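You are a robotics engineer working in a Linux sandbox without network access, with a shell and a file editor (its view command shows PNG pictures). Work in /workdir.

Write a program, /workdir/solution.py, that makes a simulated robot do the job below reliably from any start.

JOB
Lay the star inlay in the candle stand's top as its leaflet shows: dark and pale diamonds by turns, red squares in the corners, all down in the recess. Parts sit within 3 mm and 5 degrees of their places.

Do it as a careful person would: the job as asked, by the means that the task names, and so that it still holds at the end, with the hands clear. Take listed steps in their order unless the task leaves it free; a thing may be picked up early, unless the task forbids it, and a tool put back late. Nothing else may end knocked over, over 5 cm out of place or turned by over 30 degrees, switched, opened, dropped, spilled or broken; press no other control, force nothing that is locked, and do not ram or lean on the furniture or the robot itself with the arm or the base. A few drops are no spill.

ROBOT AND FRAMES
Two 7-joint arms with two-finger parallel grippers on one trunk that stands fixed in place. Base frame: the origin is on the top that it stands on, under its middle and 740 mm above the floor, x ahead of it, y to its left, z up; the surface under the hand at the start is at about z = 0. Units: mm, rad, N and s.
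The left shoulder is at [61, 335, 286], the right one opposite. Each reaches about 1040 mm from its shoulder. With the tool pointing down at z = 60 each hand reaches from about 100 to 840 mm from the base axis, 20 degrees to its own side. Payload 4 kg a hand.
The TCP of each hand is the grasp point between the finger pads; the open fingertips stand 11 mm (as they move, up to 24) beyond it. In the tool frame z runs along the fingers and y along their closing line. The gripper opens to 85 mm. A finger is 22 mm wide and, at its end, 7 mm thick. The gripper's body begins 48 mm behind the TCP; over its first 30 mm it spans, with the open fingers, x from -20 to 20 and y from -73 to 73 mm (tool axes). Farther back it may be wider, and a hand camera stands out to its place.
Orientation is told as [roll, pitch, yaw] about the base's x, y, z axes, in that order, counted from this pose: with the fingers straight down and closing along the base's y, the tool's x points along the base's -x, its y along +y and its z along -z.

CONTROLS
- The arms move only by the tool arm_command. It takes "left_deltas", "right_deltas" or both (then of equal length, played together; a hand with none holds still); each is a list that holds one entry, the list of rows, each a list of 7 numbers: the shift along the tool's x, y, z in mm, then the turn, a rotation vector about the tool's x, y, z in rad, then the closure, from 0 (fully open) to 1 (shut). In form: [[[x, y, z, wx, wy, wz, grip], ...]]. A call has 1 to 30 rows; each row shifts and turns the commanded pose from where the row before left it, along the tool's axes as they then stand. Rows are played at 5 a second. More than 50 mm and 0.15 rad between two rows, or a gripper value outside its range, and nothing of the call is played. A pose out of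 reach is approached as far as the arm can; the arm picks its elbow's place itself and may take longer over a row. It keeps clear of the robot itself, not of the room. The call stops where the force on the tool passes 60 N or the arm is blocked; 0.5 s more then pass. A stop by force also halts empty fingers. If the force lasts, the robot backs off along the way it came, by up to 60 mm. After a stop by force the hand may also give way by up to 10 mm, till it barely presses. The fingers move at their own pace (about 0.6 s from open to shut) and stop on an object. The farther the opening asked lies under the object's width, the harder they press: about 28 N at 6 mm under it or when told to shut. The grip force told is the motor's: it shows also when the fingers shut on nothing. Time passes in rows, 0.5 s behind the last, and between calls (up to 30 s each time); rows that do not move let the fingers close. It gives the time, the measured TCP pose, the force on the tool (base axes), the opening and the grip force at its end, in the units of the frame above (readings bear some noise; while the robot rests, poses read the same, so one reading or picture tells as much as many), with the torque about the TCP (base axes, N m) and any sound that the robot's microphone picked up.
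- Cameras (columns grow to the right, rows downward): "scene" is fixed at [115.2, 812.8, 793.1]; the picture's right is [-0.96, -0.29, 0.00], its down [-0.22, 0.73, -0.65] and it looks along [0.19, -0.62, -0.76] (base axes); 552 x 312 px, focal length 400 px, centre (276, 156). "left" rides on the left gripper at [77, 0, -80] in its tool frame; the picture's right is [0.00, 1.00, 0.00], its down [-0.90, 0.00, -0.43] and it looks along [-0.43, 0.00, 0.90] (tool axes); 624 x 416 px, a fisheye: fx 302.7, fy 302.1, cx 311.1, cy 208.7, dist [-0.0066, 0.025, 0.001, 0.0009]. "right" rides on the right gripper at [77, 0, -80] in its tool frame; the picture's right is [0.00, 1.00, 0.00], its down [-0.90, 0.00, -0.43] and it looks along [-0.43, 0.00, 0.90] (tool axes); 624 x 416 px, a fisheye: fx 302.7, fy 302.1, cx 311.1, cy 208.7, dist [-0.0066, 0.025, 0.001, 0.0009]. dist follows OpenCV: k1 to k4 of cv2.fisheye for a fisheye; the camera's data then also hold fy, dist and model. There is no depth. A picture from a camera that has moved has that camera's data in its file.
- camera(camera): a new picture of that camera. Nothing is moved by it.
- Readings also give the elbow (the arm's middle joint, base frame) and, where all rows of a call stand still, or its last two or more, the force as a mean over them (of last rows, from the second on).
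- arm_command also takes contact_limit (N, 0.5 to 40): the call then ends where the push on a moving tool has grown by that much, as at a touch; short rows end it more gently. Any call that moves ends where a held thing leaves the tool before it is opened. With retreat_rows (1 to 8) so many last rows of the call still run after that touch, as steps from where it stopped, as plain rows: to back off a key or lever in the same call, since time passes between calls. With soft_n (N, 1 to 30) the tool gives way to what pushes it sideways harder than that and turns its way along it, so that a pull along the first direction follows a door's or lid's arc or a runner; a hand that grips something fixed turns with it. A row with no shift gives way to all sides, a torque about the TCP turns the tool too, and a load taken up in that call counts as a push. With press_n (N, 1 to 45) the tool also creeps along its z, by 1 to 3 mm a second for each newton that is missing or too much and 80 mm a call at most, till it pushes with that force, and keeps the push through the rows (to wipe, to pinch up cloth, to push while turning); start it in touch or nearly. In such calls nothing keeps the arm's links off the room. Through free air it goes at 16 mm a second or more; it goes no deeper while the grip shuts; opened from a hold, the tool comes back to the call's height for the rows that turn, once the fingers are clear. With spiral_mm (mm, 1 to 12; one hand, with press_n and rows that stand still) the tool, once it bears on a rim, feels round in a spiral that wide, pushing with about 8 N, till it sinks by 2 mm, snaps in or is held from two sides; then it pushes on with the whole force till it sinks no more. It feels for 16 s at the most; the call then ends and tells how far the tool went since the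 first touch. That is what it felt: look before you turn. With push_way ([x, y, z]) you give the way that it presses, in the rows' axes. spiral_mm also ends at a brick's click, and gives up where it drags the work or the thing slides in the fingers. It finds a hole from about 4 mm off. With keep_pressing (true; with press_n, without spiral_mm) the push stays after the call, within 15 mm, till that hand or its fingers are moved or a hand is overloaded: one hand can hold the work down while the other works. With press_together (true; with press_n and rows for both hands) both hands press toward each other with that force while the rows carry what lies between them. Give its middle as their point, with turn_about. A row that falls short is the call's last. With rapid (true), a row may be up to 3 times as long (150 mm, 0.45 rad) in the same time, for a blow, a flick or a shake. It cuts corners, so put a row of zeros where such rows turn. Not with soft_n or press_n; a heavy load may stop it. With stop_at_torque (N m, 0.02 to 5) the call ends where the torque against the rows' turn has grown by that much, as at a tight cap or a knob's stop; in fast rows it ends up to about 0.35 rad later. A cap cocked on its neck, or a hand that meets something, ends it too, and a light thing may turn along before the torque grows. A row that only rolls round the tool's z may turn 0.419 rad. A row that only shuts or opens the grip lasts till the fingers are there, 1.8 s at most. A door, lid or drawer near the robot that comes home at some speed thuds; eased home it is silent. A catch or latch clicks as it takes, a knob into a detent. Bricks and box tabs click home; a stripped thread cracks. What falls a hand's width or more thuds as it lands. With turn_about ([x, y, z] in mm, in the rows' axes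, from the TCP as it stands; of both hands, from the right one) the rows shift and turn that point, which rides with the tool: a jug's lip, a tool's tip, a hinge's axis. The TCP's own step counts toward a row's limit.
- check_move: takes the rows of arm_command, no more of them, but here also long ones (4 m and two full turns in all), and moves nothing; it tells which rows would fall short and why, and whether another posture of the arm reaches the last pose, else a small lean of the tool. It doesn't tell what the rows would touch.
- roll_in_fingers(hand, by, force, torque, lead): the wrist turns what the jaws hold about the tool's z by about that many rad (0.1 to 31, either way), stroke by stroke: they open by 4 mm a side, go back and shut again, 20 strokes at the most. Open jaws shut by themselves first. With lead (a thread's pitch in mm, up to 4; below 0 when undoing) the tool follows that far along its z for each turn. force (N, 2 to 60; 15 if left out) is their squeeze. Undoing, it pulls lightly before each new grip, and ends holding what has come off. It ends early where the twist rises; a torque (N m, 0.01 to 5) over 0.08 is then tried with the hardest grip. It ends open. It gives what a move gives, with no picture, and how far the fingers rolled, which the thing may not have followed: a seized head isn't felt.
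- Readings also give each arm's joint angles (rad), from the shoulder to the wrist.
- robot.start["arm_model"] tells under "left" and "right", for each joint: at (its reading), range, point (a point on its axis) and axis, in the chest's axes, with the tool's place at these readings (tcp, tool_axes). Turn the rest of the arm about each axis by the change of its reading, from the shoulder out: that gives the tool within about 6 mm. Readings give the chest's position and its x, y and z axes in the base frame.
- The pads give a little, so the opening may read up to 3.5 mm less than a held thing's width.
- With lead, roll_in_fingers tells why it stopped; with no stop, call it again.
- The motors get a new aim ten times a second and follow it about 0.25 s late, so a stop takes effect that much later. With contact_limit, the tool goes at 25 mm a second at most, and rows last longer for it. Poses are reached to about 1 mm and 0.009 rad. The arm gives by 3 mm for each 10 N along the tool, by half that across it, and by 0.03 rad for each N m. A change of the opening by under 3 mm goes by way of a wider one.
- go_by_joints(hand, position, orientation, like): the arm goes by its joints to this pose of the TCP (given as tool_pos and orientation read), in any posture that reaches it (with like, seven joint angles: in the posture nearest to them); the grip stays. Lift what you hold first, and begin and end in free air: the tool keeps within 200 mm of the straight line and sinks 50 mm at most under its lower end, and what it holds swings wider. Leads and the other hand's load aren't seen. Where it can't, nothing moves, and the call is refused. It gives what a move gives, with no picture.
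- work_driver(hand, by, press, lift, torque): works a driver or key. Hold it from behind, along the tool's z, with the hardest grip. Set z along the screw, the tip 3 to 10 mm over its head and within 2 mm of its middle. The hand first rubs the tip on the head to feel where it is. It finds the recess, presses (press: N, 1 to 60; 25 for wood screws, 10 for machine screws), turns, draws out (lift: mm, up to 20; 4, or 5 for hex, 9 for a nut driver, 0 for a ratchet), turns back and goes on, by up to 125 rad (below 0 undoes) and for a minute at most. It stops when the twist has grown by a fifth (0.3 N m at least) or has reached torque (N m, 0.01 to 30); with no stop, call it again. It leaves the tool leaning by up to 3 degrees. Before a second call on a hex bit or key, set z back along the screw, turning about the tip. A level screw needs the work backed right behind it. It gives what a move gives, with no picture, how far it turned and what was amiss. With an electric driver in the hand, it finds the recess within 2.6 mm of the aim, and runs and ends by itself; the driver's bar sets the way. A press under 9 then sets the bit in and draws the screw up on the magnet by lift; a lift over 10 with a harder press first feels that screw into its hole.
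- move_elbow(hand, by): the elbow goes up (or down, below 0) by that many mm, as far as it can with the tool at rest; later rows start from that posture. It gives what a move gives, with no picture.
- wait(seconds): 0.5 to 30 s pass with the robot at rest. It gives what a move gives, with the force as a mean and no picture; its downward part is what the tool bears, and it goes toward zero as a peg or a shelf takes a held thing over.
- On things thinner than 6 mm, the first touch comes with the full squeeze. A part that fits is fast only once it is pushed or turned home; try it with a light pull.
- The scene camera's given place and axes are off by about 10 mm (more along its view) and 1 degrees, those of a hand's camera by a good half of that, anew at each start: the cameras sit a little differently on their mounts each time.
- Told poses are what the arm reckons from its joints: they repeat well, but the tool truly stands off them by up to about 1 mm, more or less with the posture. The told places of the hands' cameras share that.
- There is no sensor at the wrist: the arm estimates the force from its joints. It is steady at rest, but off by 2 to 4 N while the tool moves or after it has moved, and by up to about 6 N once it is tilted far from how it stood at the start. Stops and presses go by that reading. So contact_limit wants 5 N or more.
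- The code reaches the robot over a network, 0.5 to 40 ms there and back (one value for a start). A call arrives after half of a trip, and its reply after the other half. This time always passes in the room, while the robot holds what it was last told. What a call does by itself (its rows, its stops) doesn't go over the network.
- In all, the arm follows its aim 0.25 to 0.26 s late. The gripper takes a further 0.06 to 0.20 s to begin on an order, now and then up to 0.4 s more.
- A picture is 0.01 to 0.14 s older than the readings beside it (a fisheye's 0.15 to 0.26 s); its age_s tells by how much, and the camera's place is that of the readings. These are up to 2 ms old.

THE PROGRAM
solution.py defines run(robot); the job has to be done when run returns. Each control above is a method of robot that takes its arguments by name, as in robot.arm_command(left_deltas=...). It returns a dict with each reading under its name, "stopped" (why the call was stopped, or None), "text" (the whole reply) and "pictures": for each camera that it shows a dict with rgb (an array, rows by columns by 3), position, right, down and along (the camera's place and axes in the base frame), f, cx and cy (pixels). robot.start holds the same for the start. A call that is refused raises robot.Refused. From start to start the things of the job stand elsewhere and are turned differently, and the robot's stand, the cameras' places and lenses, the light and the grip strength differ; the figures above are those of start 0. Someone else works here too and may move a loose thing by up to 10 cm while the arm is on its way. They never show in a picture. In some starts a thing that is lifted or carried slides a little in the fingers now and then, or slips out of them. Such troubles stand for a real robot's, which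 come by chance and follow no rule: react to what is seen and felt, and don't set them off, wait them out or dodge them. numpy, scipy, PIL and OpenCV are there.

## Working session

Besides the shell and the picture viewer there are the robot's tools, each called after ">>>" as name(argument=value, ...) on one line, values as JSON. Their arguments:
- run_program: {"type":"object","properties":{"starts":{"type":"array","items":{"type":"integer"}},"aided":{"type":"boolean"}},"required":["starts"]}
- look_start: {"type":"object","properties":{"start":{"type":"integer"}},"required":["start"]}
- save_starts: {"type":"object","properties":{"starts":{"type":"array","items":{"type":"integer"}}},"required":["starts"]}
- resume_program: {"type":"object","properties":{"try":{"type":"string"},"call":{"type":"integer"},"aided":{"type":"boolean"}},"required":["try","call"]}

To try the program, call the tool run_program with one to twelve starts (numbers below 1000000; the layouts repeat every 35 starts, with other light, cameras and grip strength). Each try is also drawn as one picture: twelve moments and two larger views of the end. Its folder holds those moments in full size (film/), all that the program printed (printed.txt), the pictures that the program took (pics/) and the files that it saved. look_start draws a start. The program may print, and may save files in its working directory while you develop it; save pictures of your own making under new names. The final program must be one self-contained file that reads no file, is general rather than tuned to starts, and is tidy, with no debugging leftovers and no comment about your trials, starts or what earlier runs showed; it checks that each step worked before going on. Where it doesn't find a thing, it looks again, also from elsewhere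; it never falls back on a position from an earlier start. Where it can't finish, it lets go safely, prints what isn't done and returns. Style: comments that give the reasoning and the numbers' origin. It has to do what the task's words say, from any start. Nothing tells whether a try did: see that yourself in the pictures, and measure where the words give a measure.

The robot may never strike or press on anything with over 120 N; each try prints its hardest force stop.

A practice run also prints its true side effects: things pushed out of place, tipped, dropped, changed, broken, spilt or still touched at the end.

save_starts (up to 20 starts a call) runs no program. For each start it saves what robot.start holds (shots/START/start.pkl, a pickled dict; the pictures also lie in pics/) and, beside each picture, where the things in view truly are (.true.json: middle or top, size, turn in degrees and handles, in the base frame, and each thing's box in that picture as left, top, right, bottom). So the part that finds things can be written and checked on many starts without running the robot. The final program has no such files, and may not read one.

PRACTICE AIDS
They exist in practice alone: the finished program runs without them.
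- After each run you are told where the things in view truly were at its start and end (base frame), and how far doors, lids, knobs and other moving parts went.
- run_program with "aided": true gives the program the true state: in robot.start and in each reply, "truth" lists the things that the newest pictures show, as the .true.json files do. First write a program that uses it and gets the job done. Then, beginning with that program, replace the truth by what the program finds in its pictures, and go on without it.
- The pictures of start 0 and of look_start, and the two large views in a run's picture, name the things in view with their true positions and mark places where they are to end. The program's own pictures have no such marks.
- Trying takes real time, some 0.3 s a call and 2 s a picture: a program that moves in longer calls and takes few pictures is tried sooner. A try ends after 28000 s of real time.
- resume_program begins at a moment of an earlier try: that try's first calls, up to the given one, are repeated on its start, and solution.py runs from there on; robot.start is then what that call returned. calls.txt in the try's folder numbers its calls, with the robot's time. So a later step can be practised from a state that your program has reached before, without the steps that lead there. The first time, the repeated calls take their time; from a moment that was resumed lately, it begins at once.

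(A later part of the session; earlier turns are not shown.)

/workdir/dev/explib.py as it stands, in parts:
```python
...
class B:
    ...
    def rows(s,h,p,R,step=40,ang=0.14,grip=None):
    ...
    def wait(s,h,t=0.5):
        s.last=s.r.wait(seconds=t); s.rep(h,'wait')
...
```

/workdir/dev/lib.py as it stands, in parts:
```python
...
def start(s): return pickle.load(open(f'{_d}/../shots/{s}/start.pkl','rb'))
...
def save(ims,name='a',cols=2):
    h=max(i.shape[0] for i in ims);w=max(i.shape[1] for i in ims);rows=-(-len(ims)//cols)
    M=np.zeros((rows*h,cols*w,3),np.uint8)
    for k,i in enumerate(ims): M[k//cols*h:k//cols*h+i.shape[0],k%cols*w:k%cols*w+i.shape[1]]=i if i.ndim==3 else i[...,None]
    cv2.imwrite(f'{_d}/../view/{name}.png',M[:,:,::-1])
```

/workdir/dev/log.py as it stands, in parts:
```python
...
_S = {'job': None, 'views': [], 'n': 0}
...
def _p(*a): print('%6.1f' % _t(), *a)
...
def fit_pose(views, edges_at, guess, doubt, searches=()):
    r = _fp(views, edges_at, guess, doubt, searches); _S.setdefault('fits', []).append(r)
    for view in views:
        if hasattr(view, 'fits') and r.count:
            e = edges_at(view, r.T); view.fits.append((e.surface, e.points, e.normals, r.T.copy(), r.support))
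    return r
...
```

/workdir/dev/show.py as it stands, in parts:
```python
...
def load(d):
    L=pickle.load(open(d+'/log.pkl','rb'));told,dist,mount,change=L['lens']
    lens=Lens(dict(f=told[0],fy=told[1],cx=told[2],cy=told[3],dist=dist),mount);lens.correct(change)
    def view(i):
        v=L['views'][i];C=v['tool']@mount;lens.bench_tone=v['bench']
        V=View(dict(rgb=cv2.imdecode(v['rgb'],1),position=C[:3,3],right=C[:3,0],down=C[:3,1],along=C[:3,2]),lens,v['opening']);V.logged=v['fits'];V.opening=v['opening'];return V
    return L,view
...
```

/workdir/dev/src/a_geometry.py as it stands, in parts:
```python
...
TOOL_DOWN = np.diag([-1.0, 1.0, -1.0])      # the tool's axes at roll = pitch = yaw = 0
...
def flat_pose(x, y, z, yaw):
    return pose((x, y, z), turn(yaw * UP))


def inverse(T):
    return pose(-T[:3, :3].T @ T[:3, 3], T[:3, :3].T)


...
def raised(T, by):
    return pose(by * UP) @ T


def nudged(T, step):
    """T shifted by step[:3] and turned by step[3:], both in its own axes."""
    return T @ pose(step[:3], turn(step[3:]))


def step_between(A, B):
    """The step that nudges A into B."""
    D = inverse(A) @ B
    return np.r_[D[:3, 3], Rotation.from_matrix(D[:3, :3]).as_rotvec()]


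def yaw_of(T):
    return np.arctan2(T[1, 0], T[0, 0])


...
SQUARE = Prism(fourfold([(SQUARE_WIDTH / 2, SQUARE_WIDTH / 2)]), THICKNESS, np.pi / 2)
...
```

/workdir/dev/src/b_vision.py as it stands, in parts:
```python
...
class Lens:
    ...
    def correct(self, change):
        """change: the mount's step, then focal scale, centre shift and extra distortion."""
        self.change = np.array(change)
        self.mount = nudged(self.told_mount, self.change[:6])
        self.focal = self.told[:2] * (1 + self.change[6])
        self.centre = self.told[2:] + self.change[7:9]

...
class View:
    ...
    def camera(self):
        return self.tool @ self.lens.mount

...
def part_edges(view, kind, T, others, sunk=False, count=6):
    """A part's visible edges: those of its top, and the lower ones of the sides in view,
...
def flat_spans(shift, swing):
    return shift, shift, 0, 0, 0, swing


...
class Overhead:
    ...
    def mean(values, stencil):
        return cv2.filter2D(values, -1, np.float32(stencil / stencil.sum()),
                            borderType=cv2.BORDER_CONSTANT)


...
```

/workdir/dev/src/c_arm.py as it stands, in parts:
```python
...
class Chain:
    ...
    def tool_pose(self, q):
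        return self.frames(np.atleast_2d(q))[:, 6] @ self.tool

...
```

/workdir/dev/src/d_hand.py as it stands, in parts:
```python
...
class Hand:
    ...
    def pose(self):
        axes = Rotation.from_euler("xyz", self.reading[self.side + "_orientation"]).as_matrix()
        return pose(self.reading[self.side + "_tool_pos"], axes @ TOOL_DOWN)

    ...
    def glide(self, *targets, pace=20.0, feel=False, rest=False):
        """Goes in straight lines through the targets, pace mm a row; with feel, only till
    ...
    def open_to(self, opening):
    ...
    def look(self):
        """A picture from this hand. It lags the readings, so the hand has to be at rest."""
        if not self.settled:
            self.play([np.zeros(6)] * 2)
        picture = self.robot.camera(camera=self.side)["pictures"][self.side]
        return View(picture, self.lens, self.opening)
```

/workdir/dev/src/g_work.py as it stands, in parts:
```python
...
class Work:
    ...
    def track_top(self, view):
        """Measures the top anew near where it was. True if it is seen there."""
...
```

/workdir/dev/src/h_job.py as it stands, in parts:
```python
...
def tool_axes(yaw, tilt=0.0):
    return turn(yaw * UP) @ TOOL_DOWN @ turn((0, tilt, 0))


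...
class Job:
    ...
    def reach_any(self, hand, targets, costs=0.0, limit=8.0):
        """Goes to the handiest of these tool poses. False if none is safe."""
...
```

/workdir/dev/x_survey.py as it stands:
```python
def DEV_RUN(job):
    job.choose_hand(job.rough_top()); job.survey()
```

View /workdir/view/a.png

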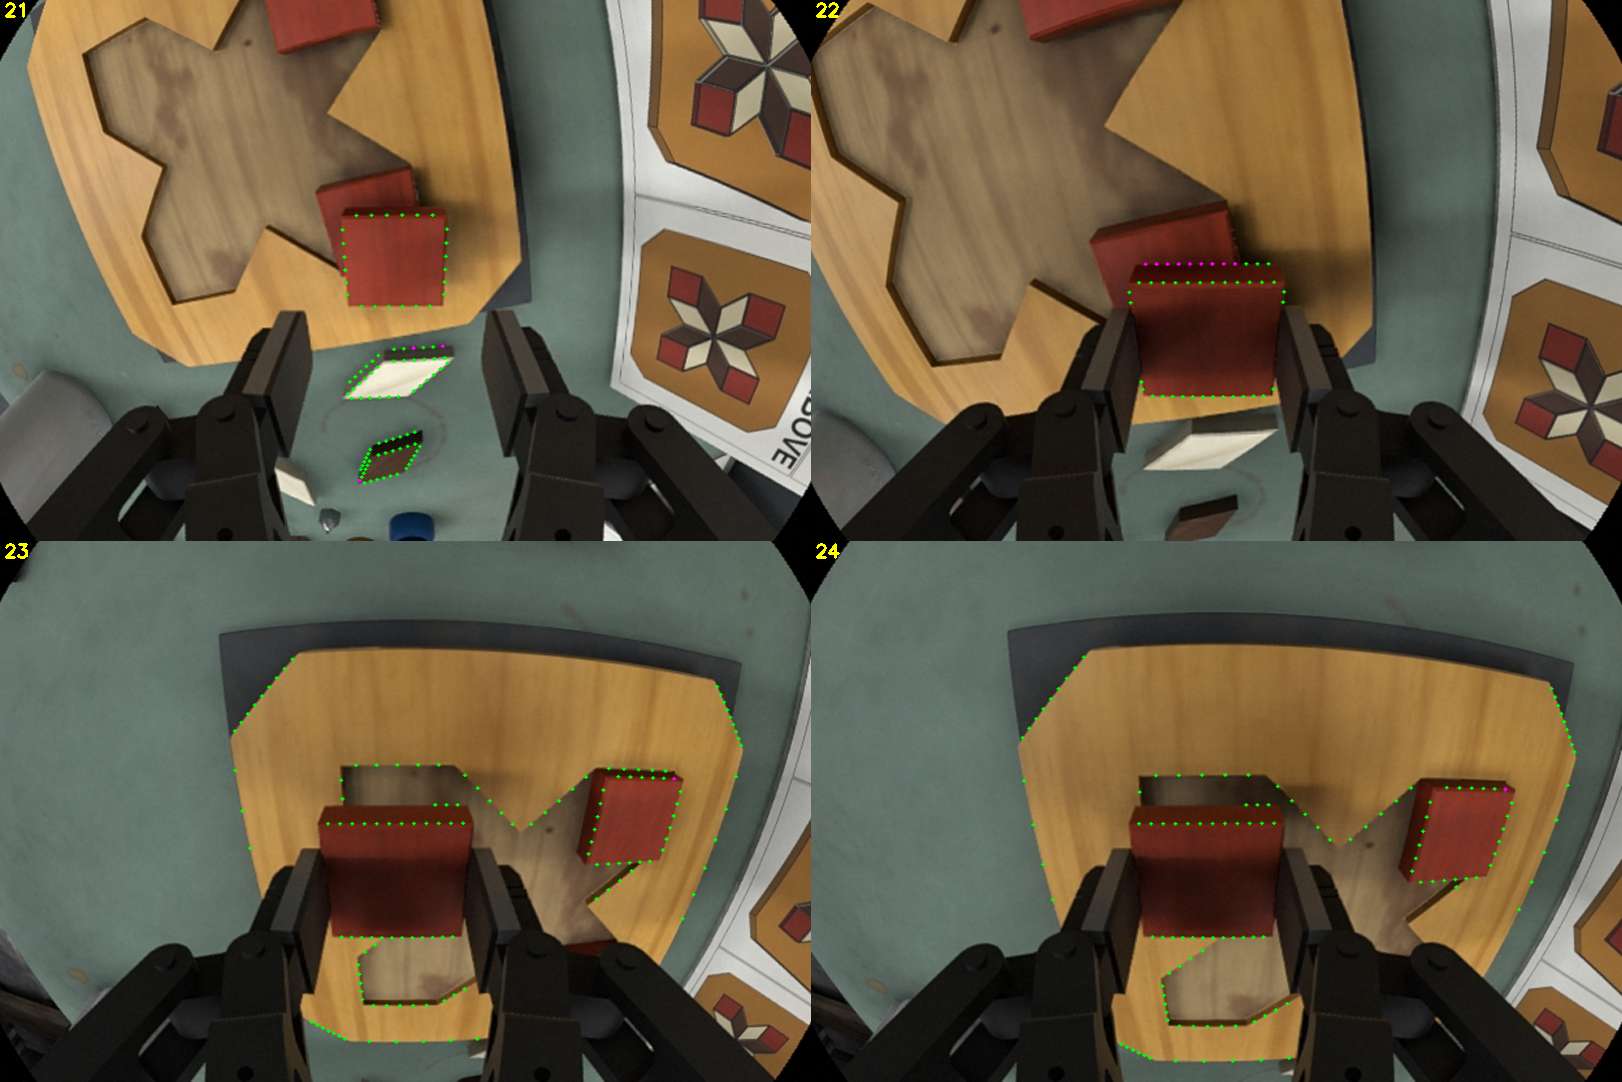

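```bash
cd /workdir && grep -n "" runs/012_start13/calls.txt | awk -F'[: ]+' '1' | grep -E " 18[5-9]\.| 19[0-5]\." | cut -c1-260; ls dev; cat dev/build.py; cat dev/x_p3.py; cat dev/show.py
```

```text
114:114 185.6 s go_by_joints
115:115 186.6 s arm_command
116:116 186.6 s camera
117:117 187.8 s arm_command
118:118 189.6 s arm_command
119:119 190.4 s arm_command
120:120 191.3 s arm_command
121:121 191.3 s camera
122:122 192.1 s arm_command
123:123 194.0 s arm_command
124:124 194.9 s arm_command
125:125 195.8 s arm_command
build.py
camlib.py
e1.py
e2.py
e3.py
e4.py
e5.py
e6.py
ed.py
explib.py
lib.py
log.py
mont.py
plot.py
show.py
src
summ.py
summ2.py
t1.py
t10.py
t11.py
t12.py
t13.py
t2.py
t3.py
t4.py
t5.py
t6.py
t7.py
t8.py
t9.py
x_p3.py
x_survey.py
import glob,sys,os
d=os.path.dirname(os.path.abspath(__file__))
s=''.join(open(f).read() for f in sorted(glob.glob(d+'/src/*.py')))
for t in sys.argv[1:]: s+='\n\n'+open(d+'/'+t).read()
compile(s,'solution.py','exec')
open(d+'/../solution.py','w').write(s);print(len(s.splitlines()),'lines')
MOST_TROUBLES = 4
# python3 dev/show.py run_dir ids... [-s scale] [-c x0,y0,x1,y1] [-n cols]
import sys
from lib import *
def load(d):
    L=pickle.load(open(d+'/log.pkl','rb'));told,dist,mount,change=L['lens']
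    lens=Lens(dict(f=told[0],fy=told[1],cx=told[2],cy=told[3],dist=dist),mount);lens.correct(change)
    def view(i):
        v=L['views'][i];C=v['tool']@mount;lens.bench_tone=v['bench']
        V=View(dict(rgb=cv2.imdecode(v['rgb'],1),position=C[:3,3],right=C[:3,0],down=C[:3,1],along=C[:3,2]),lens,v['opening']);V.logged=v['fits'];V.opening=v['opening'];return V
    return L,view
if __name__=='__main__':
    a=sys.argv[2:];sc=1;crop=None;cols=2;ids=[];ov=True;hand=False
    while a:
        x=a.pop(0)
        if x=='-s': sc=float(a.pop(0))
        elif x=='-c': crop=[int(t) for t in a.pop(0).split(',')]
        elif x=='-n': cols=int(a.pop(0))
        elif x=='-p': ov=False
        elif x=='-h': hand=True
        else: ids.append(x)
    L,view=load(sys.argv[1]);ims=[]
    for i in ids:
        if i=='map':
            im=cv2.applyColorMap(np.uint8(L['height']*255.0/330),cv2.COLORMAP_VIRIDIS)[:,:,::-1].copy()
            for T in [T for k,T in L['loose']]+[L['top']]:
                c=(T[:2,3]-Room.CORNER)/5;cv2.circle(im,(int(c[1]),int(c[0])),3,(255,0,0),-1)
            ims.append(cv2.resize(im[::-1,::-1][:,:330],None,fx=1.66,fy=1.66,interpolation=cv2.INTER_NEAREST));continue
        v=view(int(i))
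        im=draw(v,edges=[(Edges(s,p,n),T) for s,p,n,T,sup in v.logged] if ov else [],sc=sc)
        if hand:
            m=cv2.resize(np.uint8(v.covered(v.hand)),im.shape[1::-1]);cv2.drawContours(im,cv2.findContours(m,cv2.RETR_LIST,cv2.CHAIN_APPROX_NONE)[0],-1,(0,255,255),1)
        if crop: im=im[int(crop[1]*sc):int(crop[3]*sc),int(crop[0]*sc):int(crop[2]*sc)].copy()
        cv2.putText(im,str(i),(4,16),0,.6,(255,255,0),2);ims.append(im)
    save(ims,'a',min(cols,len(ims)))
```

```bash
cd /workdir && python3 - <<'E'
import pickle,sys
sys.path.insert(0,'dev')
L=pickle.load(open('runs/012_start13/log.pkl','rb'))
ch=L['lens'][3]
open('dev/x_d1.py','w').write(f'''
def DEV_RUN(job):
    h=job.hand=job.hands[0]; h.lens.correct({ch.tolist()}); h.closure=1-31.4/85; h.lens.bench_tone=np.float32({L['views'][23]['bench'].tolist()})
    w=job.work; w.top=flat_pose(341.3,493.8,24,0)
    def rep(tag):
        h.reading=job.robot.wait(seconds=0.6); F=h.reading['left_force']; v=h.look(); v.hand.append((SQUARE, v.tool@pose((-1.2,.24,15.5),TOOL_DOWN))); w.track_top(v)
        _p(tag,'aim',h.aim[:3,3],'pose',h.pose[:3,3],'F',F,h.reading['left_ft_torque'])
    rep('stop')
    base=h.aim.copy()
    for k in range(3):
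        h.glide(raised(h.aim,-1.2),rest=True); rep('down')
    h.glide(raised(base,10),rest=True); rep('up')
    for d in (-1.2,1.2):
        b=pose(np.array([1,1,0])*d/2**.5)@base
        h.glide(raised(b,10),rest=True)
        ok=h.glide(raised(b,-2.5),pace=2.6,feel=True,rest=True); rep('side %.1f %s'%(d,ok))
        h.glide(raised(h.aim,12),rest=True)
''')
E
python3 dev/build.py log.py x_d1.py
```

```text
2000 lines
```

>>> resume_program(try="012_start13", call=118)

```text
start 13: the program crashed; ended at 190 s after 0 calls; force stops 0; side effects: star corner4 is still touched; picture: runs/013_start13/film.png
truly, at the start (base frame, mm): candle stand top middle [340.0, 495.0, 14.0], turned -90.0 degrees; walnut diamond middle [90.0, 710.0, 7.0], turned -90.0 degrees; holly diamond middle [302.0, 754.0, 7.0], turned -110.0 degrees; walnut diamond middle [347.0, 675.0, 7.0], turned -5.0 degrees; holly diamond middle [416.0, 762.0, 7.0], turned 57.0 degrees; walnut diamond middle [168.0, 293.0, 7.0], turned 73.0 degrees; holly diamond middle [263.0, 236.0, 7.0], turned 105.0 degrees; walnut diamond middle [353.0, 255.0, 7.0], turned -143.0 degrees; holly diamond middle [378.0, 340.0, 7.0], turned -166.0 degrees; padauk square middle [520.0, 787.0, 7.0], turned -62.0 degrees; padauk square middle [451.0, 655.0, 7.0], turned 64.0 degrees; padauk square middle [470.0, 303.0, 7.0], turned -148.0 degrees; padauk square middle [433.0, 130.0, 7.0], turned 68.0 degrees; inlay leaflet middle [619.0, 495.0, 133.0], turned -90.0 degrees; retaining ring middle [347.0, 135.0, 12.0], turned -90.0 degrees; air cap middle [283.0, 92.0, 18.0], turned -90.0 degrees
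truly, at the end (base frame, mm): candle stand top middle [341.0, 494.0, 14.0], turned -90.0 degrees; walnut diamond middle [90.0, 710.0, 7.0], turned -90.0 degrees; holly diamond middle [302.0, 754.0, 7.0], turned -110.0 degrees; walnut diamond middle [347.0, 675.0, 7.0], turned -5.0 degrees; holly diamond middle [416.0, 762.0, 7.0], turned 57.0 degrees; walnut diamond middle [168.0, 293.0, 7.0], turned 73.0 degrees; holly diamond middle [263.0, 236.0, 7.0], turned 105.0 degrees; walnut diamond middle [353.0, 255.0, 7.0], turned -143.0 degrees; holly diamond middle [378.0, 340.0, 7.0], turned -166.0 degrees; padauk square middle [520.0, 787.0, 7.0], turned -62.0 degrees; padauk square middle [392.0, 544.0, 26.0], turned 90.0 degrees; padauk square middle [392.0, 443.0, 26.0], turned -90.0 degrees; padauk square middle [292.0, 544.0, 29.0], turned 90.0 degrees; inlay leaflet middle [619.0, 495.0, 133.0], turned -90.0 degrees; fluid nozzle middle [273.0, 165.0, 11.0], turned -90.0 degrees; air baffle middle [205.0, 165.0, 5.0], turned -90.0 degrees
truly, parts that move: right pull-out support slides from 0 (shut) to 260 (open) mm: 0 at the start, 0 to 0 on the way, 0 at the end
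Traceback (most recent call last):
  File "solution.py", line 1973, in run
    job = _S['job'] = Job(robot)
                      ~~~^^^^^^^
  File "solution.py", line 1393, in __init__
    self.hands = [Hand(robot, side) for side in ("left", "right")]
                  ~~~~^^^^^^^^^^^^^
  File "solution.py", line 763, in __init__
    picture = robot.start["pictures"][side]
              ~~~~~~~~~~~~~~~~~~~~~~~^^^^^^
KeyError: 'left'
```

```bash
cd /workdir && python3 - <<'E'
s=open('dev/log.py').read()
s=s.replace("""    job = _S['job'] = Job(robot)
""","""    for c in ('left', 'right'):
        if c not in robot.start['pictures']: robot.start['pictures'].update(robot.camera(camera=c)['pictures'])
    job = _S['job'] = Job(robot)
""")
open('dev/log.py','w').write(s)
E
python3 dev/build.py log.py x_d1.py
```

```text
2002 lines
```

>>> resume_program(try="012_start13", call=118)

```text
start 13: the program ran to its end; ended at 216 s after 30 calls; force stops 0; side effects: none; picture: runs/014_start13/film.png
truly, at the start (base frame, mm): candle stand top middle [340.0, 495.0, 14.0], turned -90.0 degrees; walnut diamond middle [90.0, 710.0, 7.0], turned -90.0 degrees; holly diamond middle [302.0, 754.0, 7.0], turned -110.0 degrees; walnut diamond middle [347.0, 675.0, 7.0], turned -5.0 degrees; holly diamond middle [416.0, 762.0, 7.0], turned 57.0 degrees; walnut diamond middle [168.0, 293.0, 7.0], turned 73.0 degrees; holly diamond middle [263.0, 236.0, 7.0], turned 105.0 degrees; walnut diamond middle [353.0, 255.0, 7.0], turned -143.0 degrees; holly diamond middle [378.0, 340.0, 7.0], turned -166.0 degrees; padauk square middle [520.0, 787.0, 7.0], turned -62.0 degrees; padauk square middle [451.0, 655.0, 7.0], turned 64.0 degrees; padauk square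 middle [470.0, 303.0, 7.0], turned -148.0 degrees; padauk square middle [433.0, 130.0, 7.0], turned 68.0 degrees; inlay leaflet middle [619.0, 495.0, 133.0], turned -90.0 degrees; retaining ring middle [347.0, 135.0, 12.0], turned -90.0 degrees; air cap middle [283.0, 92.0, 18.0], turned -90.0 degrees
truly, at the end (base frame, mm): candle stand top middle [341.0, 494.0, 14.0], turned -90.0 degrees; walnut diamond middle [90.0, 710.0, 7.0], turned -90.0 degrees; holly diamond middle [302.0, 754.0, 7.0], turned -110.0 degrees; walnut diamond middle [347.0, 675.0, 7.0], turned -5.0 degrees; holly diamond middle [416.0, 762.0, 7.0], turned 57.0 degrees; walnut diamond middle [168.0, 293.0, 7.0], turned 73.0 degrees; holly diamond middle [263.0, 236.0, 7.0], turned 105.0 degrees; walnut diamond middle [353.0, 255.0, 7.0], turned -143.0 degrees; holly diamond middle [378.0, 340.0, 7.0], turned -166.0 degrees; padauk square middle [520.0, 787.0, 7.0], turned -62.0 degrees; padauk square middle [392.0, 544.0, 26.0], turned 90.0 degrees; padauk square middle [292.0, 544.0, 26.0], turned 91.0 degrees; inlay leaflet middle [619.0, 495.0, 133.0], turned -90.0 degrees; air baffle middle [205.0, 165.0, 5.0], turned -90.0 degrees; retaining ring middle [347.0, 135.0, 12.0], turned -90.0 degrees
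 192.1 look 0 tool (291.7 544.2 51.0 y-89.9 t0.0) w 41.2
 192.1   top True (341.4 493.7 24.0 y0.1 t0.1) sup 0.88 n74
 192.1 stop aim [291.7 544.2  50.9] pose [291.7 544.2  51.1] F [-0.6, -2.9, -0.4] [0.13, 0.13, 0.02]
 194.6 look 1 tool (291.7 544.1 50.0 y-89.9 t0.1) w 41.2
 194.6   top True (341.4 493.6 24.2 y0.0 t0.2) sup 0.89 n73
 194.6 down aim [291.7 544.2  49.7] pose [291.9 544.3  50.1] F [0.6, -0.9, -1.0] [-0.14, 0.17, 0.02]
 197.1 look 2 tool (291.6 543.9 49.0 y-89.9 t0.0) w 41.2
 197.1   top True (341.2 493.4 24.2 y0.1 t0.2) sup 0.88 n73
 197.1 down aim [291.7 544.2  48.5] pose [291.6 544.3  49.1] F [1.3, -1.3, 0.8] [-0.12, 0.27, -0.01]
 199.6 look 3 tool (291.7 544.0 48.0 y-89.9 t0.0) w 41.2
 199.6   top True (341.4 493.5 24.3 y0.1 t0.2) sup 0.90 n71
 199.6 down aim [291.7 544.2  47.3] pose [291.8 544.2  47.7] F [1.3, -0.1, 1.4] [-0.29, 0.32, 0.07]
 201.1 STOP stopped in row 4 (left hand): the held thing left the tool; the commanded pose is now the measured one (292.2 544.4 61.2 y-89.9 t0.0) [0.5, -1.5, -1.0]
 203.1 look 4 tool (291.7 544.2 61.5 y-89.9 t0.0) w 31.2
 203.1   top True (341.1 493.6 24.2 y0.1 t0.2) sup 0.92 n78
 203.1 up aim [292.2 544.4  61.2] pose [292.2 544.4  61.3] F [0.8, -1.3, -0.8] [-0.05, 0.26, 0.01]
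 206.1 STOP stopped in row 5 (left hand): the force on the tool changed by as much as was asked; the commanded pose now lies on the row's line, as far along as the tool got (291.4 543.8 55.0 y-89.9 t0.0) [0.4, -2.4, 1.5]
 208.1 look 5 tool (290.5 543.1 55.0 y-89.9 t0.1) w 31.2
 208.1   top True (341.4 493.6 24.2 y0.1 t0.2) sup 0.92 n74
 208.1 side -1.2 False aim [291.4 543.8  55. ] pose [290.4 543.1  54.9] F [-0.1, -1.1, 1.3] [-0.04, 0.0, -0.06]
 212.2 STOP stopped in row 5 (left hand): the force on the tool changed by as much as was asked; the commanded pose now lies on the row's line, as far along as the tool got (292.7 544.6 54.9 y-89.9 t0.0) [1.7, -1.1, 0.1]
 214.3 look 6 tool (292.2 544.4 55.0 y-89.9 t0.0) w 31.2
 214.3   top True (341.1 493.4 24.2 y0.1 t0.1) sup 0.90 n73
 214.3 side 1.2 False aim [292.7 544.6  54.9] pose [292.7 544.6  54.9] F [1.6, -1.1, -1.0] [-0.05, 0.32, 0.17]
























































END t=216 cpu=1 laid 0 views 7
```

```bash
cd /workdir && cat > dev/t14.py <<'E'
from show import *
np.set_printoptions(suppress=True,precision=2,linewidth=200)
L,view=load('runs/014_start13')
for i in range(7):
    v=view(i)
    top=[T for s,p,n,T,sup in v.logged if s=='rim'][-1]
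    g=top@flat_pose(-49.4,49.5,8+max(0,3-i)*1.1,0)
    for dz in (0.02,3):
        f=fit_pose([v],lambda view,T:part_edges(view,'red',T,(),count=12),g,(2,2,dz,.003,.003,.05),[flat_spans(2,.04)])
        r=inverse(top)@f.T
        print(i,dz,r[:3,3],np.degrees(yaw_of(r)).round(2),'in tool',(inverse(v.tool)@f.T)[:3,3],'sup %.2f'%f.support,f.count,f.spread[:3])
    v.logged=[('red',e.points,e.normals,f.T,1) for e in [part_edges(v,'red',f.T,(),count=12)]]
E
PYTHONPATH=dev:$PYTHONPATH python3 dev/t14.py; python3 dev/show.py runs/014_start13 0 3 4 5 -n 2 -s 3 -c 200,130,460,340 -p
```

```text
0 0.02 [-48.71  49.62  11.3 ] 0.05 in tool [-0.97  0.86 15.8 ] sup 0.98 41 [0.18 0.08 0.02]
0 3 [-48.71  49.64  11.34] 0.05 in tool [-0.94  0.86 15.76] sup 0.98 41 [0.18 0.24 0.37]
1 0.02 [-48.46  49.59  10.2 ] -0.05 in tool [-0.95  1.16 15.77] sup 0.70 35 [0.16 0.09 0.02]
1 3 [-48.5   49.46  10.01] -0.1 in tool [-1.09  1.12 15.97] sup 0.80 37 [0.17 0.27 0.4 ]
2 0.02 [-48.54  49.67   9.1 ] -0.1 in tool [-0.94  1.02 15.82] sup 0.81 34 [0.17 0.09 0.02]
2 3 [-48.51  49.78   9.28] -0.07 in tool [-0.83  1.05 15.65] sup 0.81 34 [0.18 0.27 0.39]
3 0.02 [-48.65  49.59   8.  ] 0.03 in tool [-0.97  0.96 15.84] sup 0.67 28 [0.17 0.09 0.02]
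3 3 [-48.62  49.67   8.12] 0.06 in tool [-0.89  0.99 15.71] sup 0.67 28 [0.18 0.28 0.41]
4 0.02 [-48.43  49.88   8.  ] 1.5 in tool [-0.75  0.81 29.53] sup 0.78 32 [0.2  0.1  0.02]
4 3 [-48.43  49.88   8.01] 1.5 in tool [-0.74  0.81 29.52] sup 0.78 32 [0.2  0.27 0.44]
5 0.02 [-49.42  49.69   8.  ] 1.43 in tool [ 0.16  1.41 22.95] sup 0.66 25 [0.26 0.09 0.02]
5 3 [-48.89  49.53   7.69] 1.4 in tool [-0.01  1.94 23.26] sup 0.66 25 [0.26 0.29 0.47]
6 0.02 [-49.13  49.72   8.  ] 1.29 in tool [-1.34 -0.29 22.9 ] sup 0.71 27 [0.28 0.1  0.02]
6 3 [-49.12  49.92   8.36] 1.38 in tool [-1.14 -0.27 22.55] sup 0.71 27 [0.26 0.3  0.49]
```

View /workdir/view/a.png

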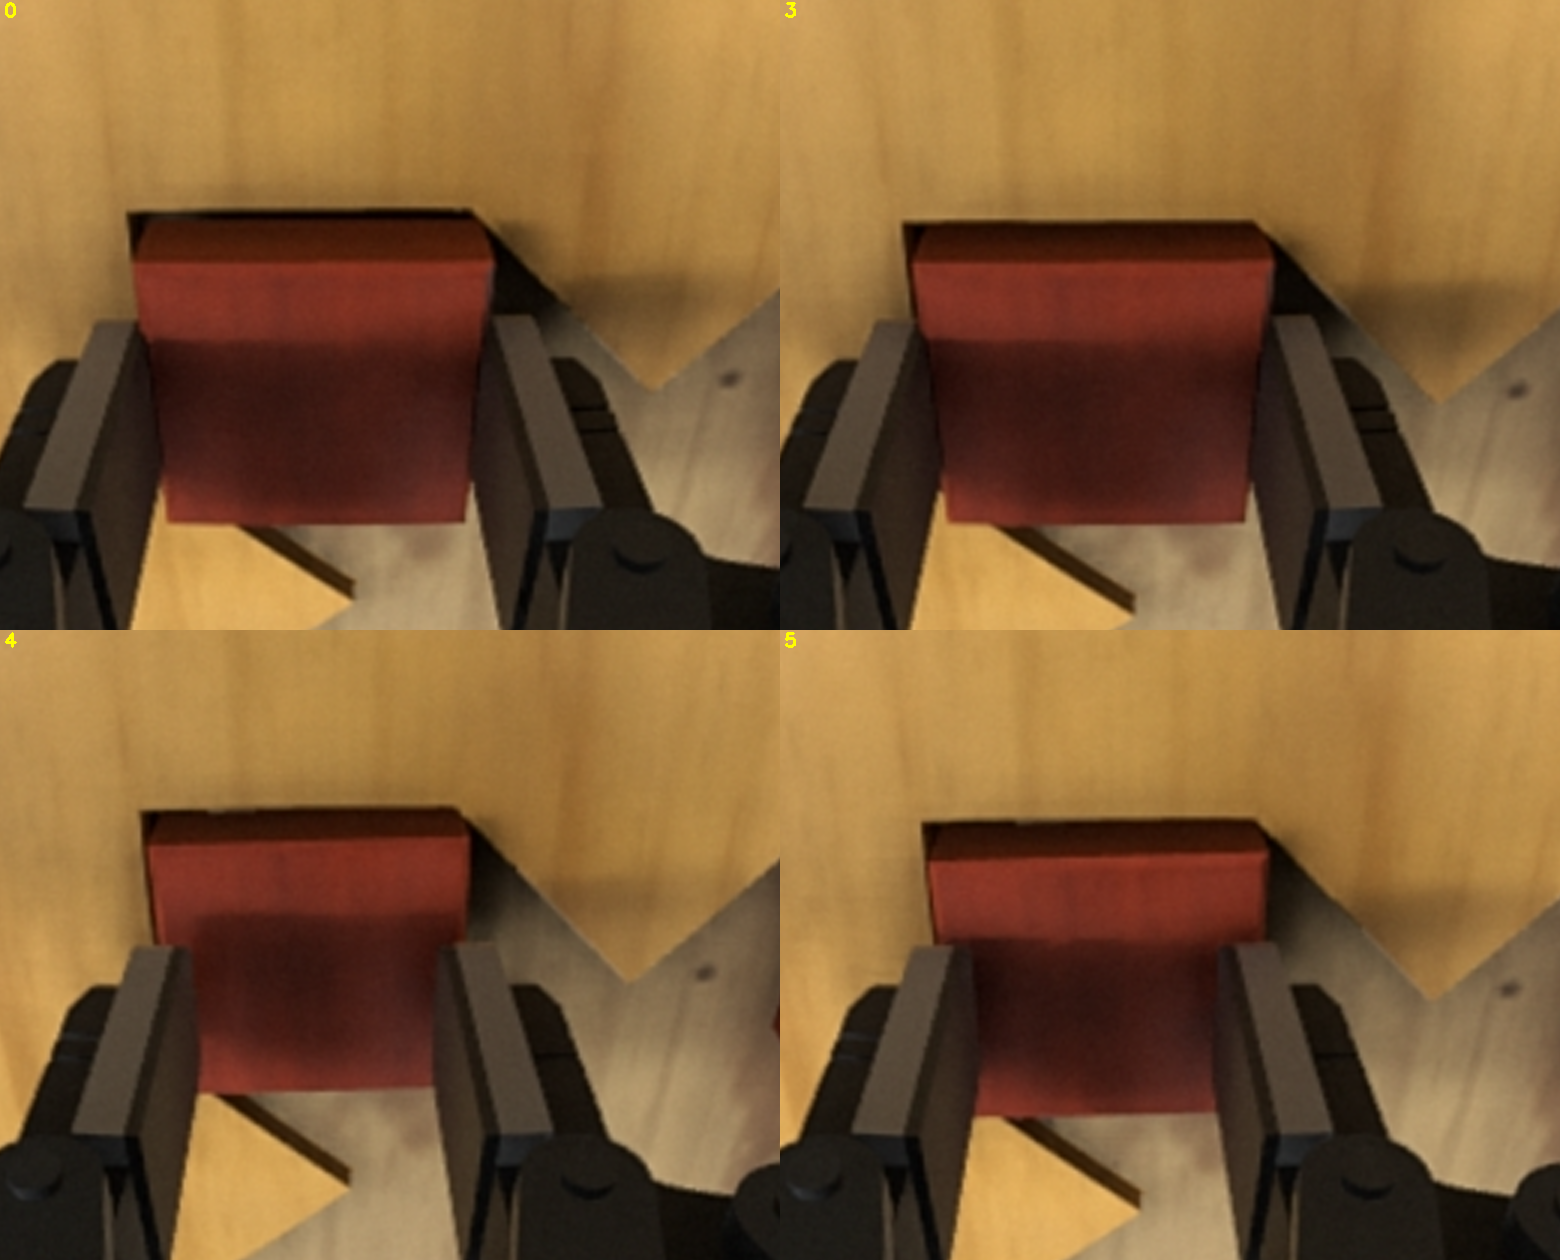

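```bash
cd /workdir && cat > dev/t15.py <<'E'
from show import *
import re
np.set_printoptions(suppress=True,precision=2,linewidth=200)
for d in sys.argv[1:]:
    L,view=load(d);lines=[l for l in open(d+'/printed.txt') if l.strip()]
    print(d)
    cur=None;out=''
    for l in lines:
        m=re.search(r'look (\d+) tool',l)
        if m: cur=int(m.group(1))
        m=re.search(r'PLAN (\w+)',l)
        if m: kind=m.group(1)
        if ' hold ' in l or 'unmoved' in l:
            v=view(cur)
            if ' hold ' in l:
                T=[T for s,p,n,T,sup in v.logged if s==kind][-1];H=inverse(v.tool)@T
                print(out);out='%3d %-4s hold %s'%(cur,kind,H[:3,3])
            else:
                f=fit_pose([v],lambda view,T:part_edges(view,kind,T,(),count=12),v.tool@H,(1,1,.02,.001,.001,.03),[flat_spans(1.5,.03)])
                s=step_between(H,inverse(v.tool)@f.T)
                out+=' | %s %4.1f s%.2f u%s'%(((inverse(v.tool)@f.T)-H)[:2,3],np.degrees(s[5]),f.support,l.split()[-1])
    print(out)
E
PYTHONPATH=dev:$PYTHONPATH python3 dev/t15.py runs/012_start{13,4,5,19}
```

```text
runs/012_start13

  7 red  hold [-1.18  0.29 15.77] | [0.02 0.02] -0.0 s0.95 u0.97 | [ 0.02 -0.03]  0.0 s1.00 u1.00
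 12 red  hold [-4.88  0.32 15.06] | [-0.01 -0.02] -0.1 s0.98 u1.00 | [ 0.03 -0.02] -0.1 s0.72 u0.69
 17 red  hold [-0.97  0.42 15.24]
 22 red  hold [-1.2   0.24 15.54] | [-0.05  0.07] -0.0 s0.98 u1.00 | [-0.02  0.07]  0.0 s0.98 u1.00
 32 red  hold [-2.09  0.14 17.91] | [-0.06  0.15] -0.1 s0.72 u0.84 | [-0.03  0.22] -0.1 s0.81 u0.88
 40 red  hold [-5.06  0.03 15.43] | [-0.02  0.19] -0.2 s0.98 u1.00 | [-0.    0.24] -0.2 s0.91 u0.92
runs/012_start4

  7 red  hold [-1.11  0.32 15.82] | [ 0.01 -0.  ] -0.1 s0.81 u0.81 | [-0.02  0.04] -0.0 s1.00 u1.00
 12 red  hold [-8.22  0.28 15.3 ] | [-0.03 -0.12] -0.1 s0.95 u0.94 | [ 0.05 -0.17]  0.0 s0.74 u0.64
 17 red  hold [ 3.78  0.56 15.23]
 22 red  hold [-0.42  0.23 15.19] | [ 0.01 -0.01]  0.2 s1.00 u1.00 | [0.06 0.05]  0.1 s0.68 u0.67
 27 red  hold [ 0.52  0.11 15.32] | [0.11 0.11]  0.0 s0.82 u0.75 | [0.07 0.11]  0.1 s1.00 u0.97
 32 dark hold [ 7.34  0.23 16.79] | [ 0.05 -0.05]  0.1 s0.81 u0.74 | [-0.02 -0.15]  0.2 s0.71 u0.65
 37 dark hold [-8.51  0.2  16.61] | [0.08 0.02]  0.2 s0.89 u0.91 | [-0.44 -0.46]  0.2 s0.78 u0.82
 42 dark hold [ 6.6   0.43 18.19] | [-0.16 -0.09]  0.3 s0.62 u0.56 | [-0.25  0.1 ]  0.2 s0.63 u0.59
 47 dark hold [-2.25  0.06 21.14] | [0.82 0.24]  1.1 s0.86 u0.83 | [0.63 0.58]  0.6 s0.80 u0.71
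 55 pale hold [ 0.44 -0.21 18.72] | [0.07 0.02]  0.0 s0.94 u0.97 | [0.08 0.03]  0.0 s0.96 u0.97 | [0.05 0.13]  0.0 s0.90 u0.85
 61 pale hold [ 0.35  0.05 18.8 ] | [-0.02 -0.03] -0.0 s0.94 u0.92 | [0.03 0.04]  0.0 s0.94 u0.92 | [0.06 0.03] -0.0 s0.94 u0.94
 67 pale hold [-3.92  0.22 19.44] | [ 0.39 -0.59] -0.6 s0.88 u0.86 | [ 0.12 -0.23] -0.2 s0.71 u0.60 | [ 0.13 -0.19] -0.2 s0.71 u0.60
 73 pale hold [-3.46  0.09 21.95] | [-0.05  0.14] -0.1 s0.91 u0.96 | [-0.12  0.05] -0.0 s0.97 u1.00 | [-0.2  -0.06]  0.0 s0.94 u0.96
runs/012_start5

  7 red  hold [ 0.02  0.12 15.11] | [-0.01 -0.08]  0.0 s0.98 u1.00 | [0.02 0.11] -0.1 s0.98 u1.00
 12 red  hold [-0.79  0.01 15.43] | [-0.05 -0.01]  0.1 s1.00 u1.00 | [0.08 0.09]  0.2 s0.79 u0.75
 21 red  hold [ 4.4  -0.16 15.55] | [-0.    0.18] -0.0 s0.98 u1.00 | [0.05 0.28] -0.2 s0.73 u0.72
 30 red  hold [ 0.74 -0.02 18.12] | [0.03 0.07] -0.1 s1.00 u1.00 | [0.02 0.27] -0.2 s1.00 u1.00
 35 dark hold [-6.46 -0.25 16.57] | [0.56 0.26] -0.2 s0.78 u0.80 | [0.21 0.1 ] -0.3 s0.78 u0.87
 40 dark hold [ 7.09 -0.87 16.87] | [1.55 0.6 ]  1.2 s0.70 u0.53
 47 dark hold [ 6.74  0.22 16.85] | [0.12 0.25]  0.6 s0.71 u0.59 | [0.13 0.23]  0.4 s0.73 u0.62
 52 dark hold [ 6.98 -0.61 16.36] | [1.37 0.38]  1.1 s0.69 u0.52
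 59 dark hold [-7.2  -0.94 16.84]
 62 dark hold [ 7.2   0.15 17.13] | [-0.08  0.03]  0.0 s0.70 u0.55
runs/012_start19

  7 red  hold [-0.51  0.65 15.5 ] | [ 0.04 -0.12]  0.2 s1.00 u1.00 | [0.   0.12] -0.0 s1.00 u1.00
 12 red  hold [-0.04  0.49 15.65] | [-0.04 -0.01]  0.1 s0.98 u1.00 | [0.01 0.12] -0.1 s1.00 u1.00
 17 red  hold [ 0.85  0.7  17.48] | [ 0.03 -0.21]  0.1 s1.00 u0.97 | [-0.03 -0.47]  0.0 s1.00 u0.94
 22 red  hold [-1.01  0.69 17.59] | [-0.13  0.27]  0.4 s0.81 u0.81 | [-0.14 -0.37]  0.8 s0.76 u0.81 | [0.   0.33]  0.4 s0.77 u0.89
 28 dark hold [ 8.06  0.51 17.1 ] | [0.03 0.16]  0.3 s0.78 u0.61 | [-0.06  0.01]  0.0 s0.71 u0.65
 33 dark hold [-7.6   0.46 17.49] | [0.1  0.11]  0.1 s0.90 u0.88 | [-0.03 -0.02]  0.2 s0.94 u0.94
 38 dark hold [-8.38  0.35 16.77] | [0.14 0.14] -0.0 s0.77 u0.72 | [0.37 0.55]  0.6 s0.84 u0.79
 45 dark hold [-7.    0.33 17.  ] | [-0.05  0.11]  0.1 s0.80 u0.93 | [-0.32 -0.29]  0.2 s0.62 u0.72
 50 pale hold [-0.11  0.38 18.34] | [-0.64  0.54] -0.5 s0.87 u0.94 | [-0.5   0.42] -0.4 s0.85 u0.94 | [-0.33  0.24] -0.4 s0.77 u0.71
 56 pale hold [ 3.18  0.49 19.84] | [-0.04 -0.  ] -0.0 s0.96 u1.00 | [ 0.12 -0.12] -0.1 s0.96 u1.00 | [ 0.02 -0.03] -0.2 s0.72 u0.67
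 62 pale hold [-4.22  0.27 17.95] | [-0.01 -0.1 ] -0.2 s0.85 u0.91 | [ 0.05 -0.07] -0.1 s0.88 u0.91 | [ 0.14 -0.11] -0.1 s0.69 u0.65
 68 pale hold [-3.34  0.38 21.76] | [0.42 0.51]  0.5 s0.89 u0.96 | [-0.23 -0.19] -0.0 s0.89 u0.88 | [-0.45 -0.23] -0.1 s0.92 u0.88
```

```bash
cd /workdir && cat > dev/t16.py <<'E'
from show import *
np.set_printoptions(suppress=True,precision=2,linewidth=200)
L,view=load('runs/012_start13');M,view2=load('runs/014_start13')
print(step_between(L['lens'][2],M['lens'][2]))
ims=[]
for v in (view(22),view(23),view(24),view2(0),view2(1),view2(3)):
    r=v.rgb[235:245].mean(0)[:,0]; g=np.abs(np.gradient(v.rgb[222:228].mean(0),axis=0)).sum(1)
    f=fit_pose([v],lambda view,T:part_edges(view,'red',T,(),count=12),v.tool@pose((-1.2,.24,15.5),TOOL_DOWN),(1,1,.02,.001,.001,.03),[flat_spans(1.5,.03)])
    print((inverse(v.camera)@f.T)[:3,3])
    im=cv2.resize(np.uint8(v.rgb[195:265,215:400]),None,fx=8,fy=3,interpolation=cv2.INTER_CUBIC)
    for x in (170,240,1190,1290): cv2.line(im,(x,0),(x,400),(0,255,255),1)
    ims.append(im)
save(ims,'a',1)
E
PYTHONPATH=dev:$PYTHONPATH python3 dev/t16.py
```

```text
[ 0.74 -0.45 -0.44 -0.   -0.    0.  ]
[ -1.95  21.74 110.82]
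[ -1.89  21.79 110.85]
[ -1.89  21.76 110.83]
[ -2.02  21.82 111.1 ]
[ -2.09  21.8  111.09]
[ -1.89  21.78 111.09]
```

View /workdir/view/a.png

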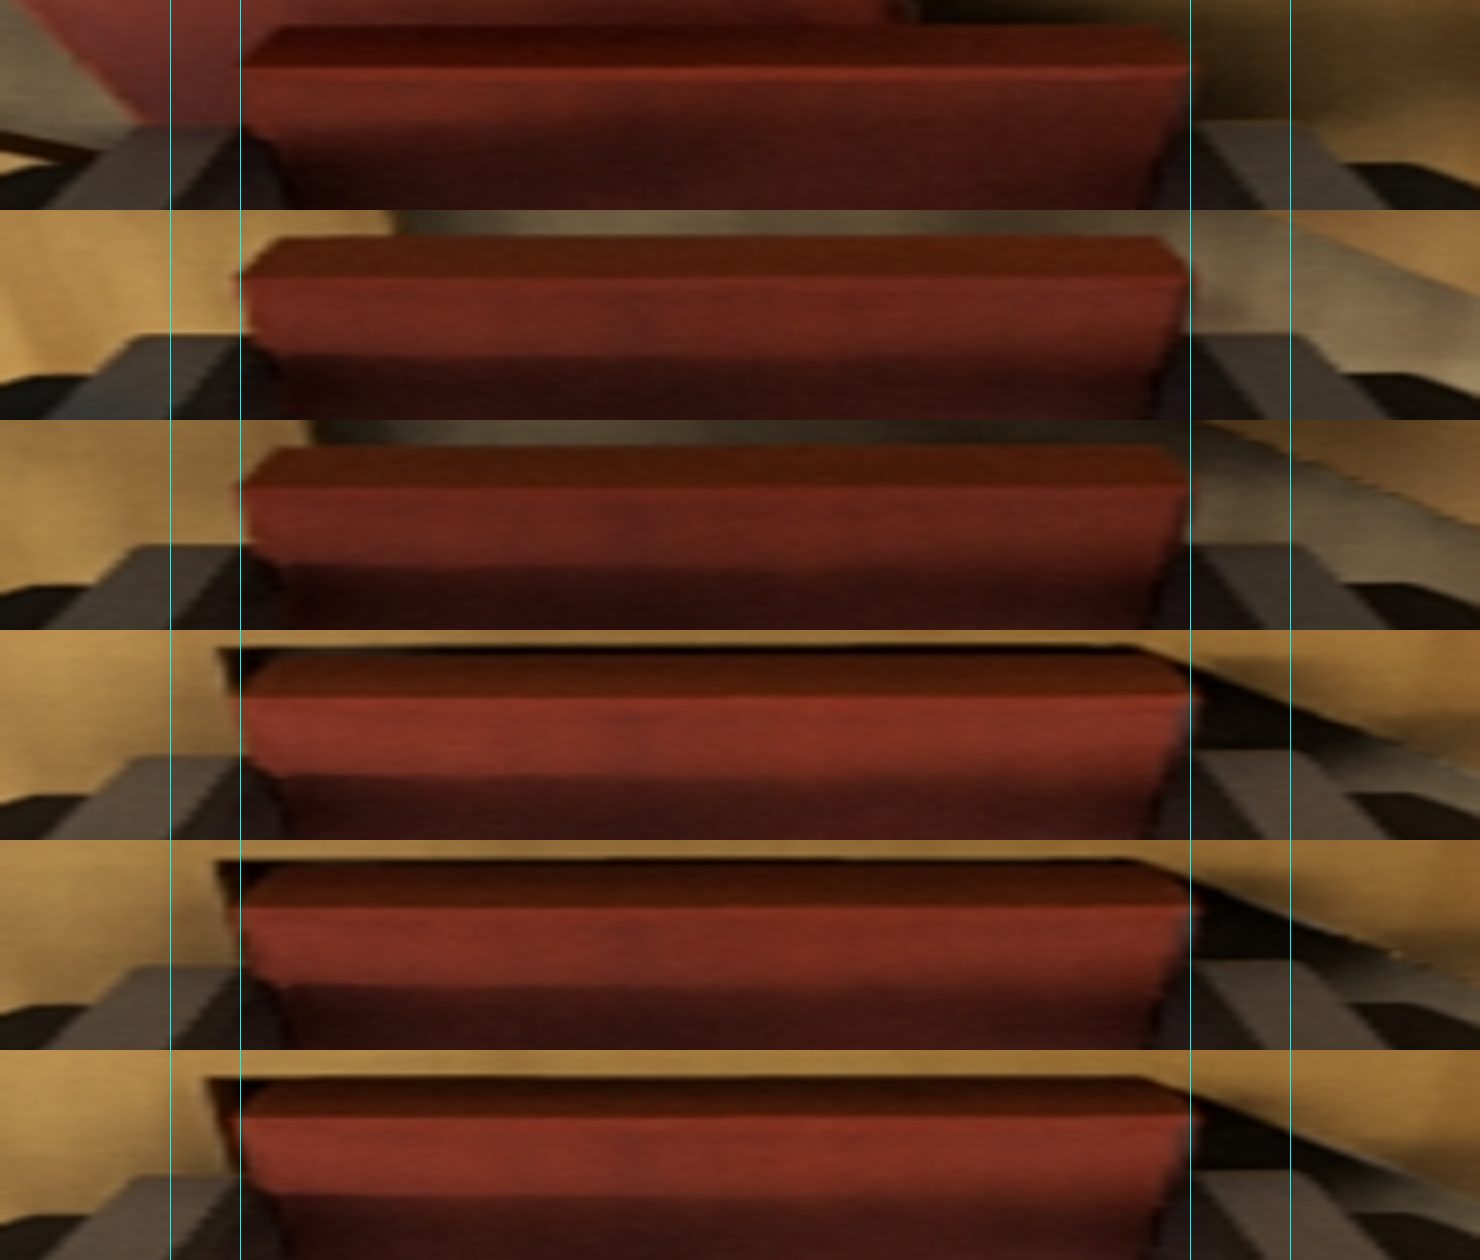

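```bash
cd /workdir && cat runs/014_start13/pics/$(ls runs/014_start13/pics | grep json | sed -n 3p); python3 - <<'E'
import pickle,sys
L=pickle.load(open('runs/012_start13/log.pkl','rb'))
ch=L['lens'][3]
open('dev/x_d2.py','w').write(f'''
def DEV_RUN(job):
    h=job.hand=job.hands[0]; h.lens.correct({ch.tolist()}); h.lens.bench_tone=np.float32({L['views'][23]['bench'].tolist()})
    w=job.work; w.top=flat_pose(341.3,493.8,24,0); job.room.height[:]=0
    h.open_to(85); h.glide(raised(h.aim,40),rest=True); rows=[]
    rng=np.random.default_rng(1)
    def rep():
        v=h.look(); w.track_top(v); r=job.robot.camera(camera='left') if not rows else None
        if r: print([k for k in r])
        rows.append((h.aim.copy(),h.pose,v.tool.copy(),w.top.copy(),h.joints,h.chain.tool_pose(h.joints)[0]))
    for yaw in (-90,-150,120):
        job.reach_any(h,pose((341,494,90),tool_axes(np.radians(yaw)))[None]); base=h.aim.copy()
        for k in range(9):
            h.glide(raised(base,6),nudged(base,np.r_[rng.normal(0,.5,3),0,0,0]) if k>4 else base,pace=3.5,rest=True); rep()
    pickle.dump(rows,open('rows.pkl','wb'))
''')
E
sed -i "s/^def _p(\*a): .*/def _p(\*a): print('%6.1f' % _t(), \*a, file=_LOG, flush=True)/; s/^_S = {/_LOG = open('log.txt', 'w')\n_S = {/; /for _ in range(56): print()/d" dev/log.py; python3 dev/build.py log.py x_d2.py
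```

```text
{"position": [292.3, 621.2, 130.7], "right": [1.0, 0.0013, -0.0003], "down": [0.0013, -0.9021, 0.4315], "along": [0.0003, -0.4315, -0.9021], "f": 302.7, "cx": 311.1, "cy": 208.7, "fy": 302.1, "dist": [-0.0066, 0.025, 0.001, 0.0009], "model": "fisheye", "age_s": 0.211}2000 lines
```

>>> resume_program(try="012_start13", call=118)

```text
start 13: the program ran to its end; ended at 257 s after 62 calls; force stops 0; side effects: none; picture: runs/015_start13/film.png
truly, at the start (base frame, mm): candle stand top middle [340.0, 495.0, 14.0], turned -90.0 degrees; walnut diamond middle [90.0, 710.0, 7.0], turned -90.0 degrees; holly diamond middle [302.0, 754.0, 7.0], turned -110.0 degrees; walnut diamond middle [347.0, 675.0, 7.0], turned -5.0 degrees; holly diamond middle [416.0, 762.0, 7.0], turned 57.0 degrees; walnut diamond middle [168.0, 293.0, 7.0], turned 73.0 degrees; holly diamond middle [263.0, 236.0, 7.0], turned 105.0 degrees; walnut diamond middle [353.0, 255.0, 7.0], turned -143.0 degrees; holly diamond middle [378.0, 340.0, 7.0], turned -166.0 degrees; padauk square middle [520.0, 787.0, 7.0], turned -62.0 degrees; padauk square middle [451.0, 655.0, 7.0], turned 64.0 degrees; padauk square middle [470.0, 303.0, 7.0], turned -148.0 degrees; padauk square middle [433.0, 130.0, 7.0], turned 68.0 degrees; inlay leaflet middle [619.0, 495.0, 133.0], turned -90.0 degrees; retaining ring middle [347.0, 135.0, 12.0], turned -90.0 degrees; air cap middle [283.0, 92.0, 18.0], turned -90.0 degrees
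truly, at the end (base frame, mm): candle stand top middle [341.0, 494.0, 14.0], turned -90.0 degrees; walnut diamond middle [90.0, 710.0, 7.0], turned -90.0 degrees; holly diamond middle [302.0, 754.0, 7.0], turned -110.0 degrees; walnut diamond middle [347.0, 675.0, 7.0], turned -5.0 degrees; holly diamond middle [416.0, 762.0, 7.0], turned 57.0 degrees; walnut diamond middle [168.0, 293.0, 7.0], turned 73.0 degrees; holly diamond middle [263.0, 236.0, 7.0], turned 105.0 degrees; walnut diamond middle [353.0, 255.0, 7.0], turned -143.0 degrees; holly diamond middle [378.0, 340.0, 7.0], turned -166.0 degrees; padauk square middle [520.0, 787.0, 7.0], turned -62.0 degrees; padauk square middle [392.0, 544.0, 26.0], turned 90.0 degrees; padauk square middle [392.0, 443.0, 26.0], turned -90.0 degrees; padauk square middle [292.0, 544.0, 26.0], turned 90.0 degrees; inlay leaflet middle [619.0, 495.0, 133.0], turned -90.0 degrees; air baffle middle [205.0, 165.0, 5.0], turned -90.0 degrees; retaining ring middle [347.0, 135.0, 12.0], turned -90.0 degrees
['stopped', 'text', 'taken', 'pictures']
END t=257 cpu=2 laid 0 views 27
```

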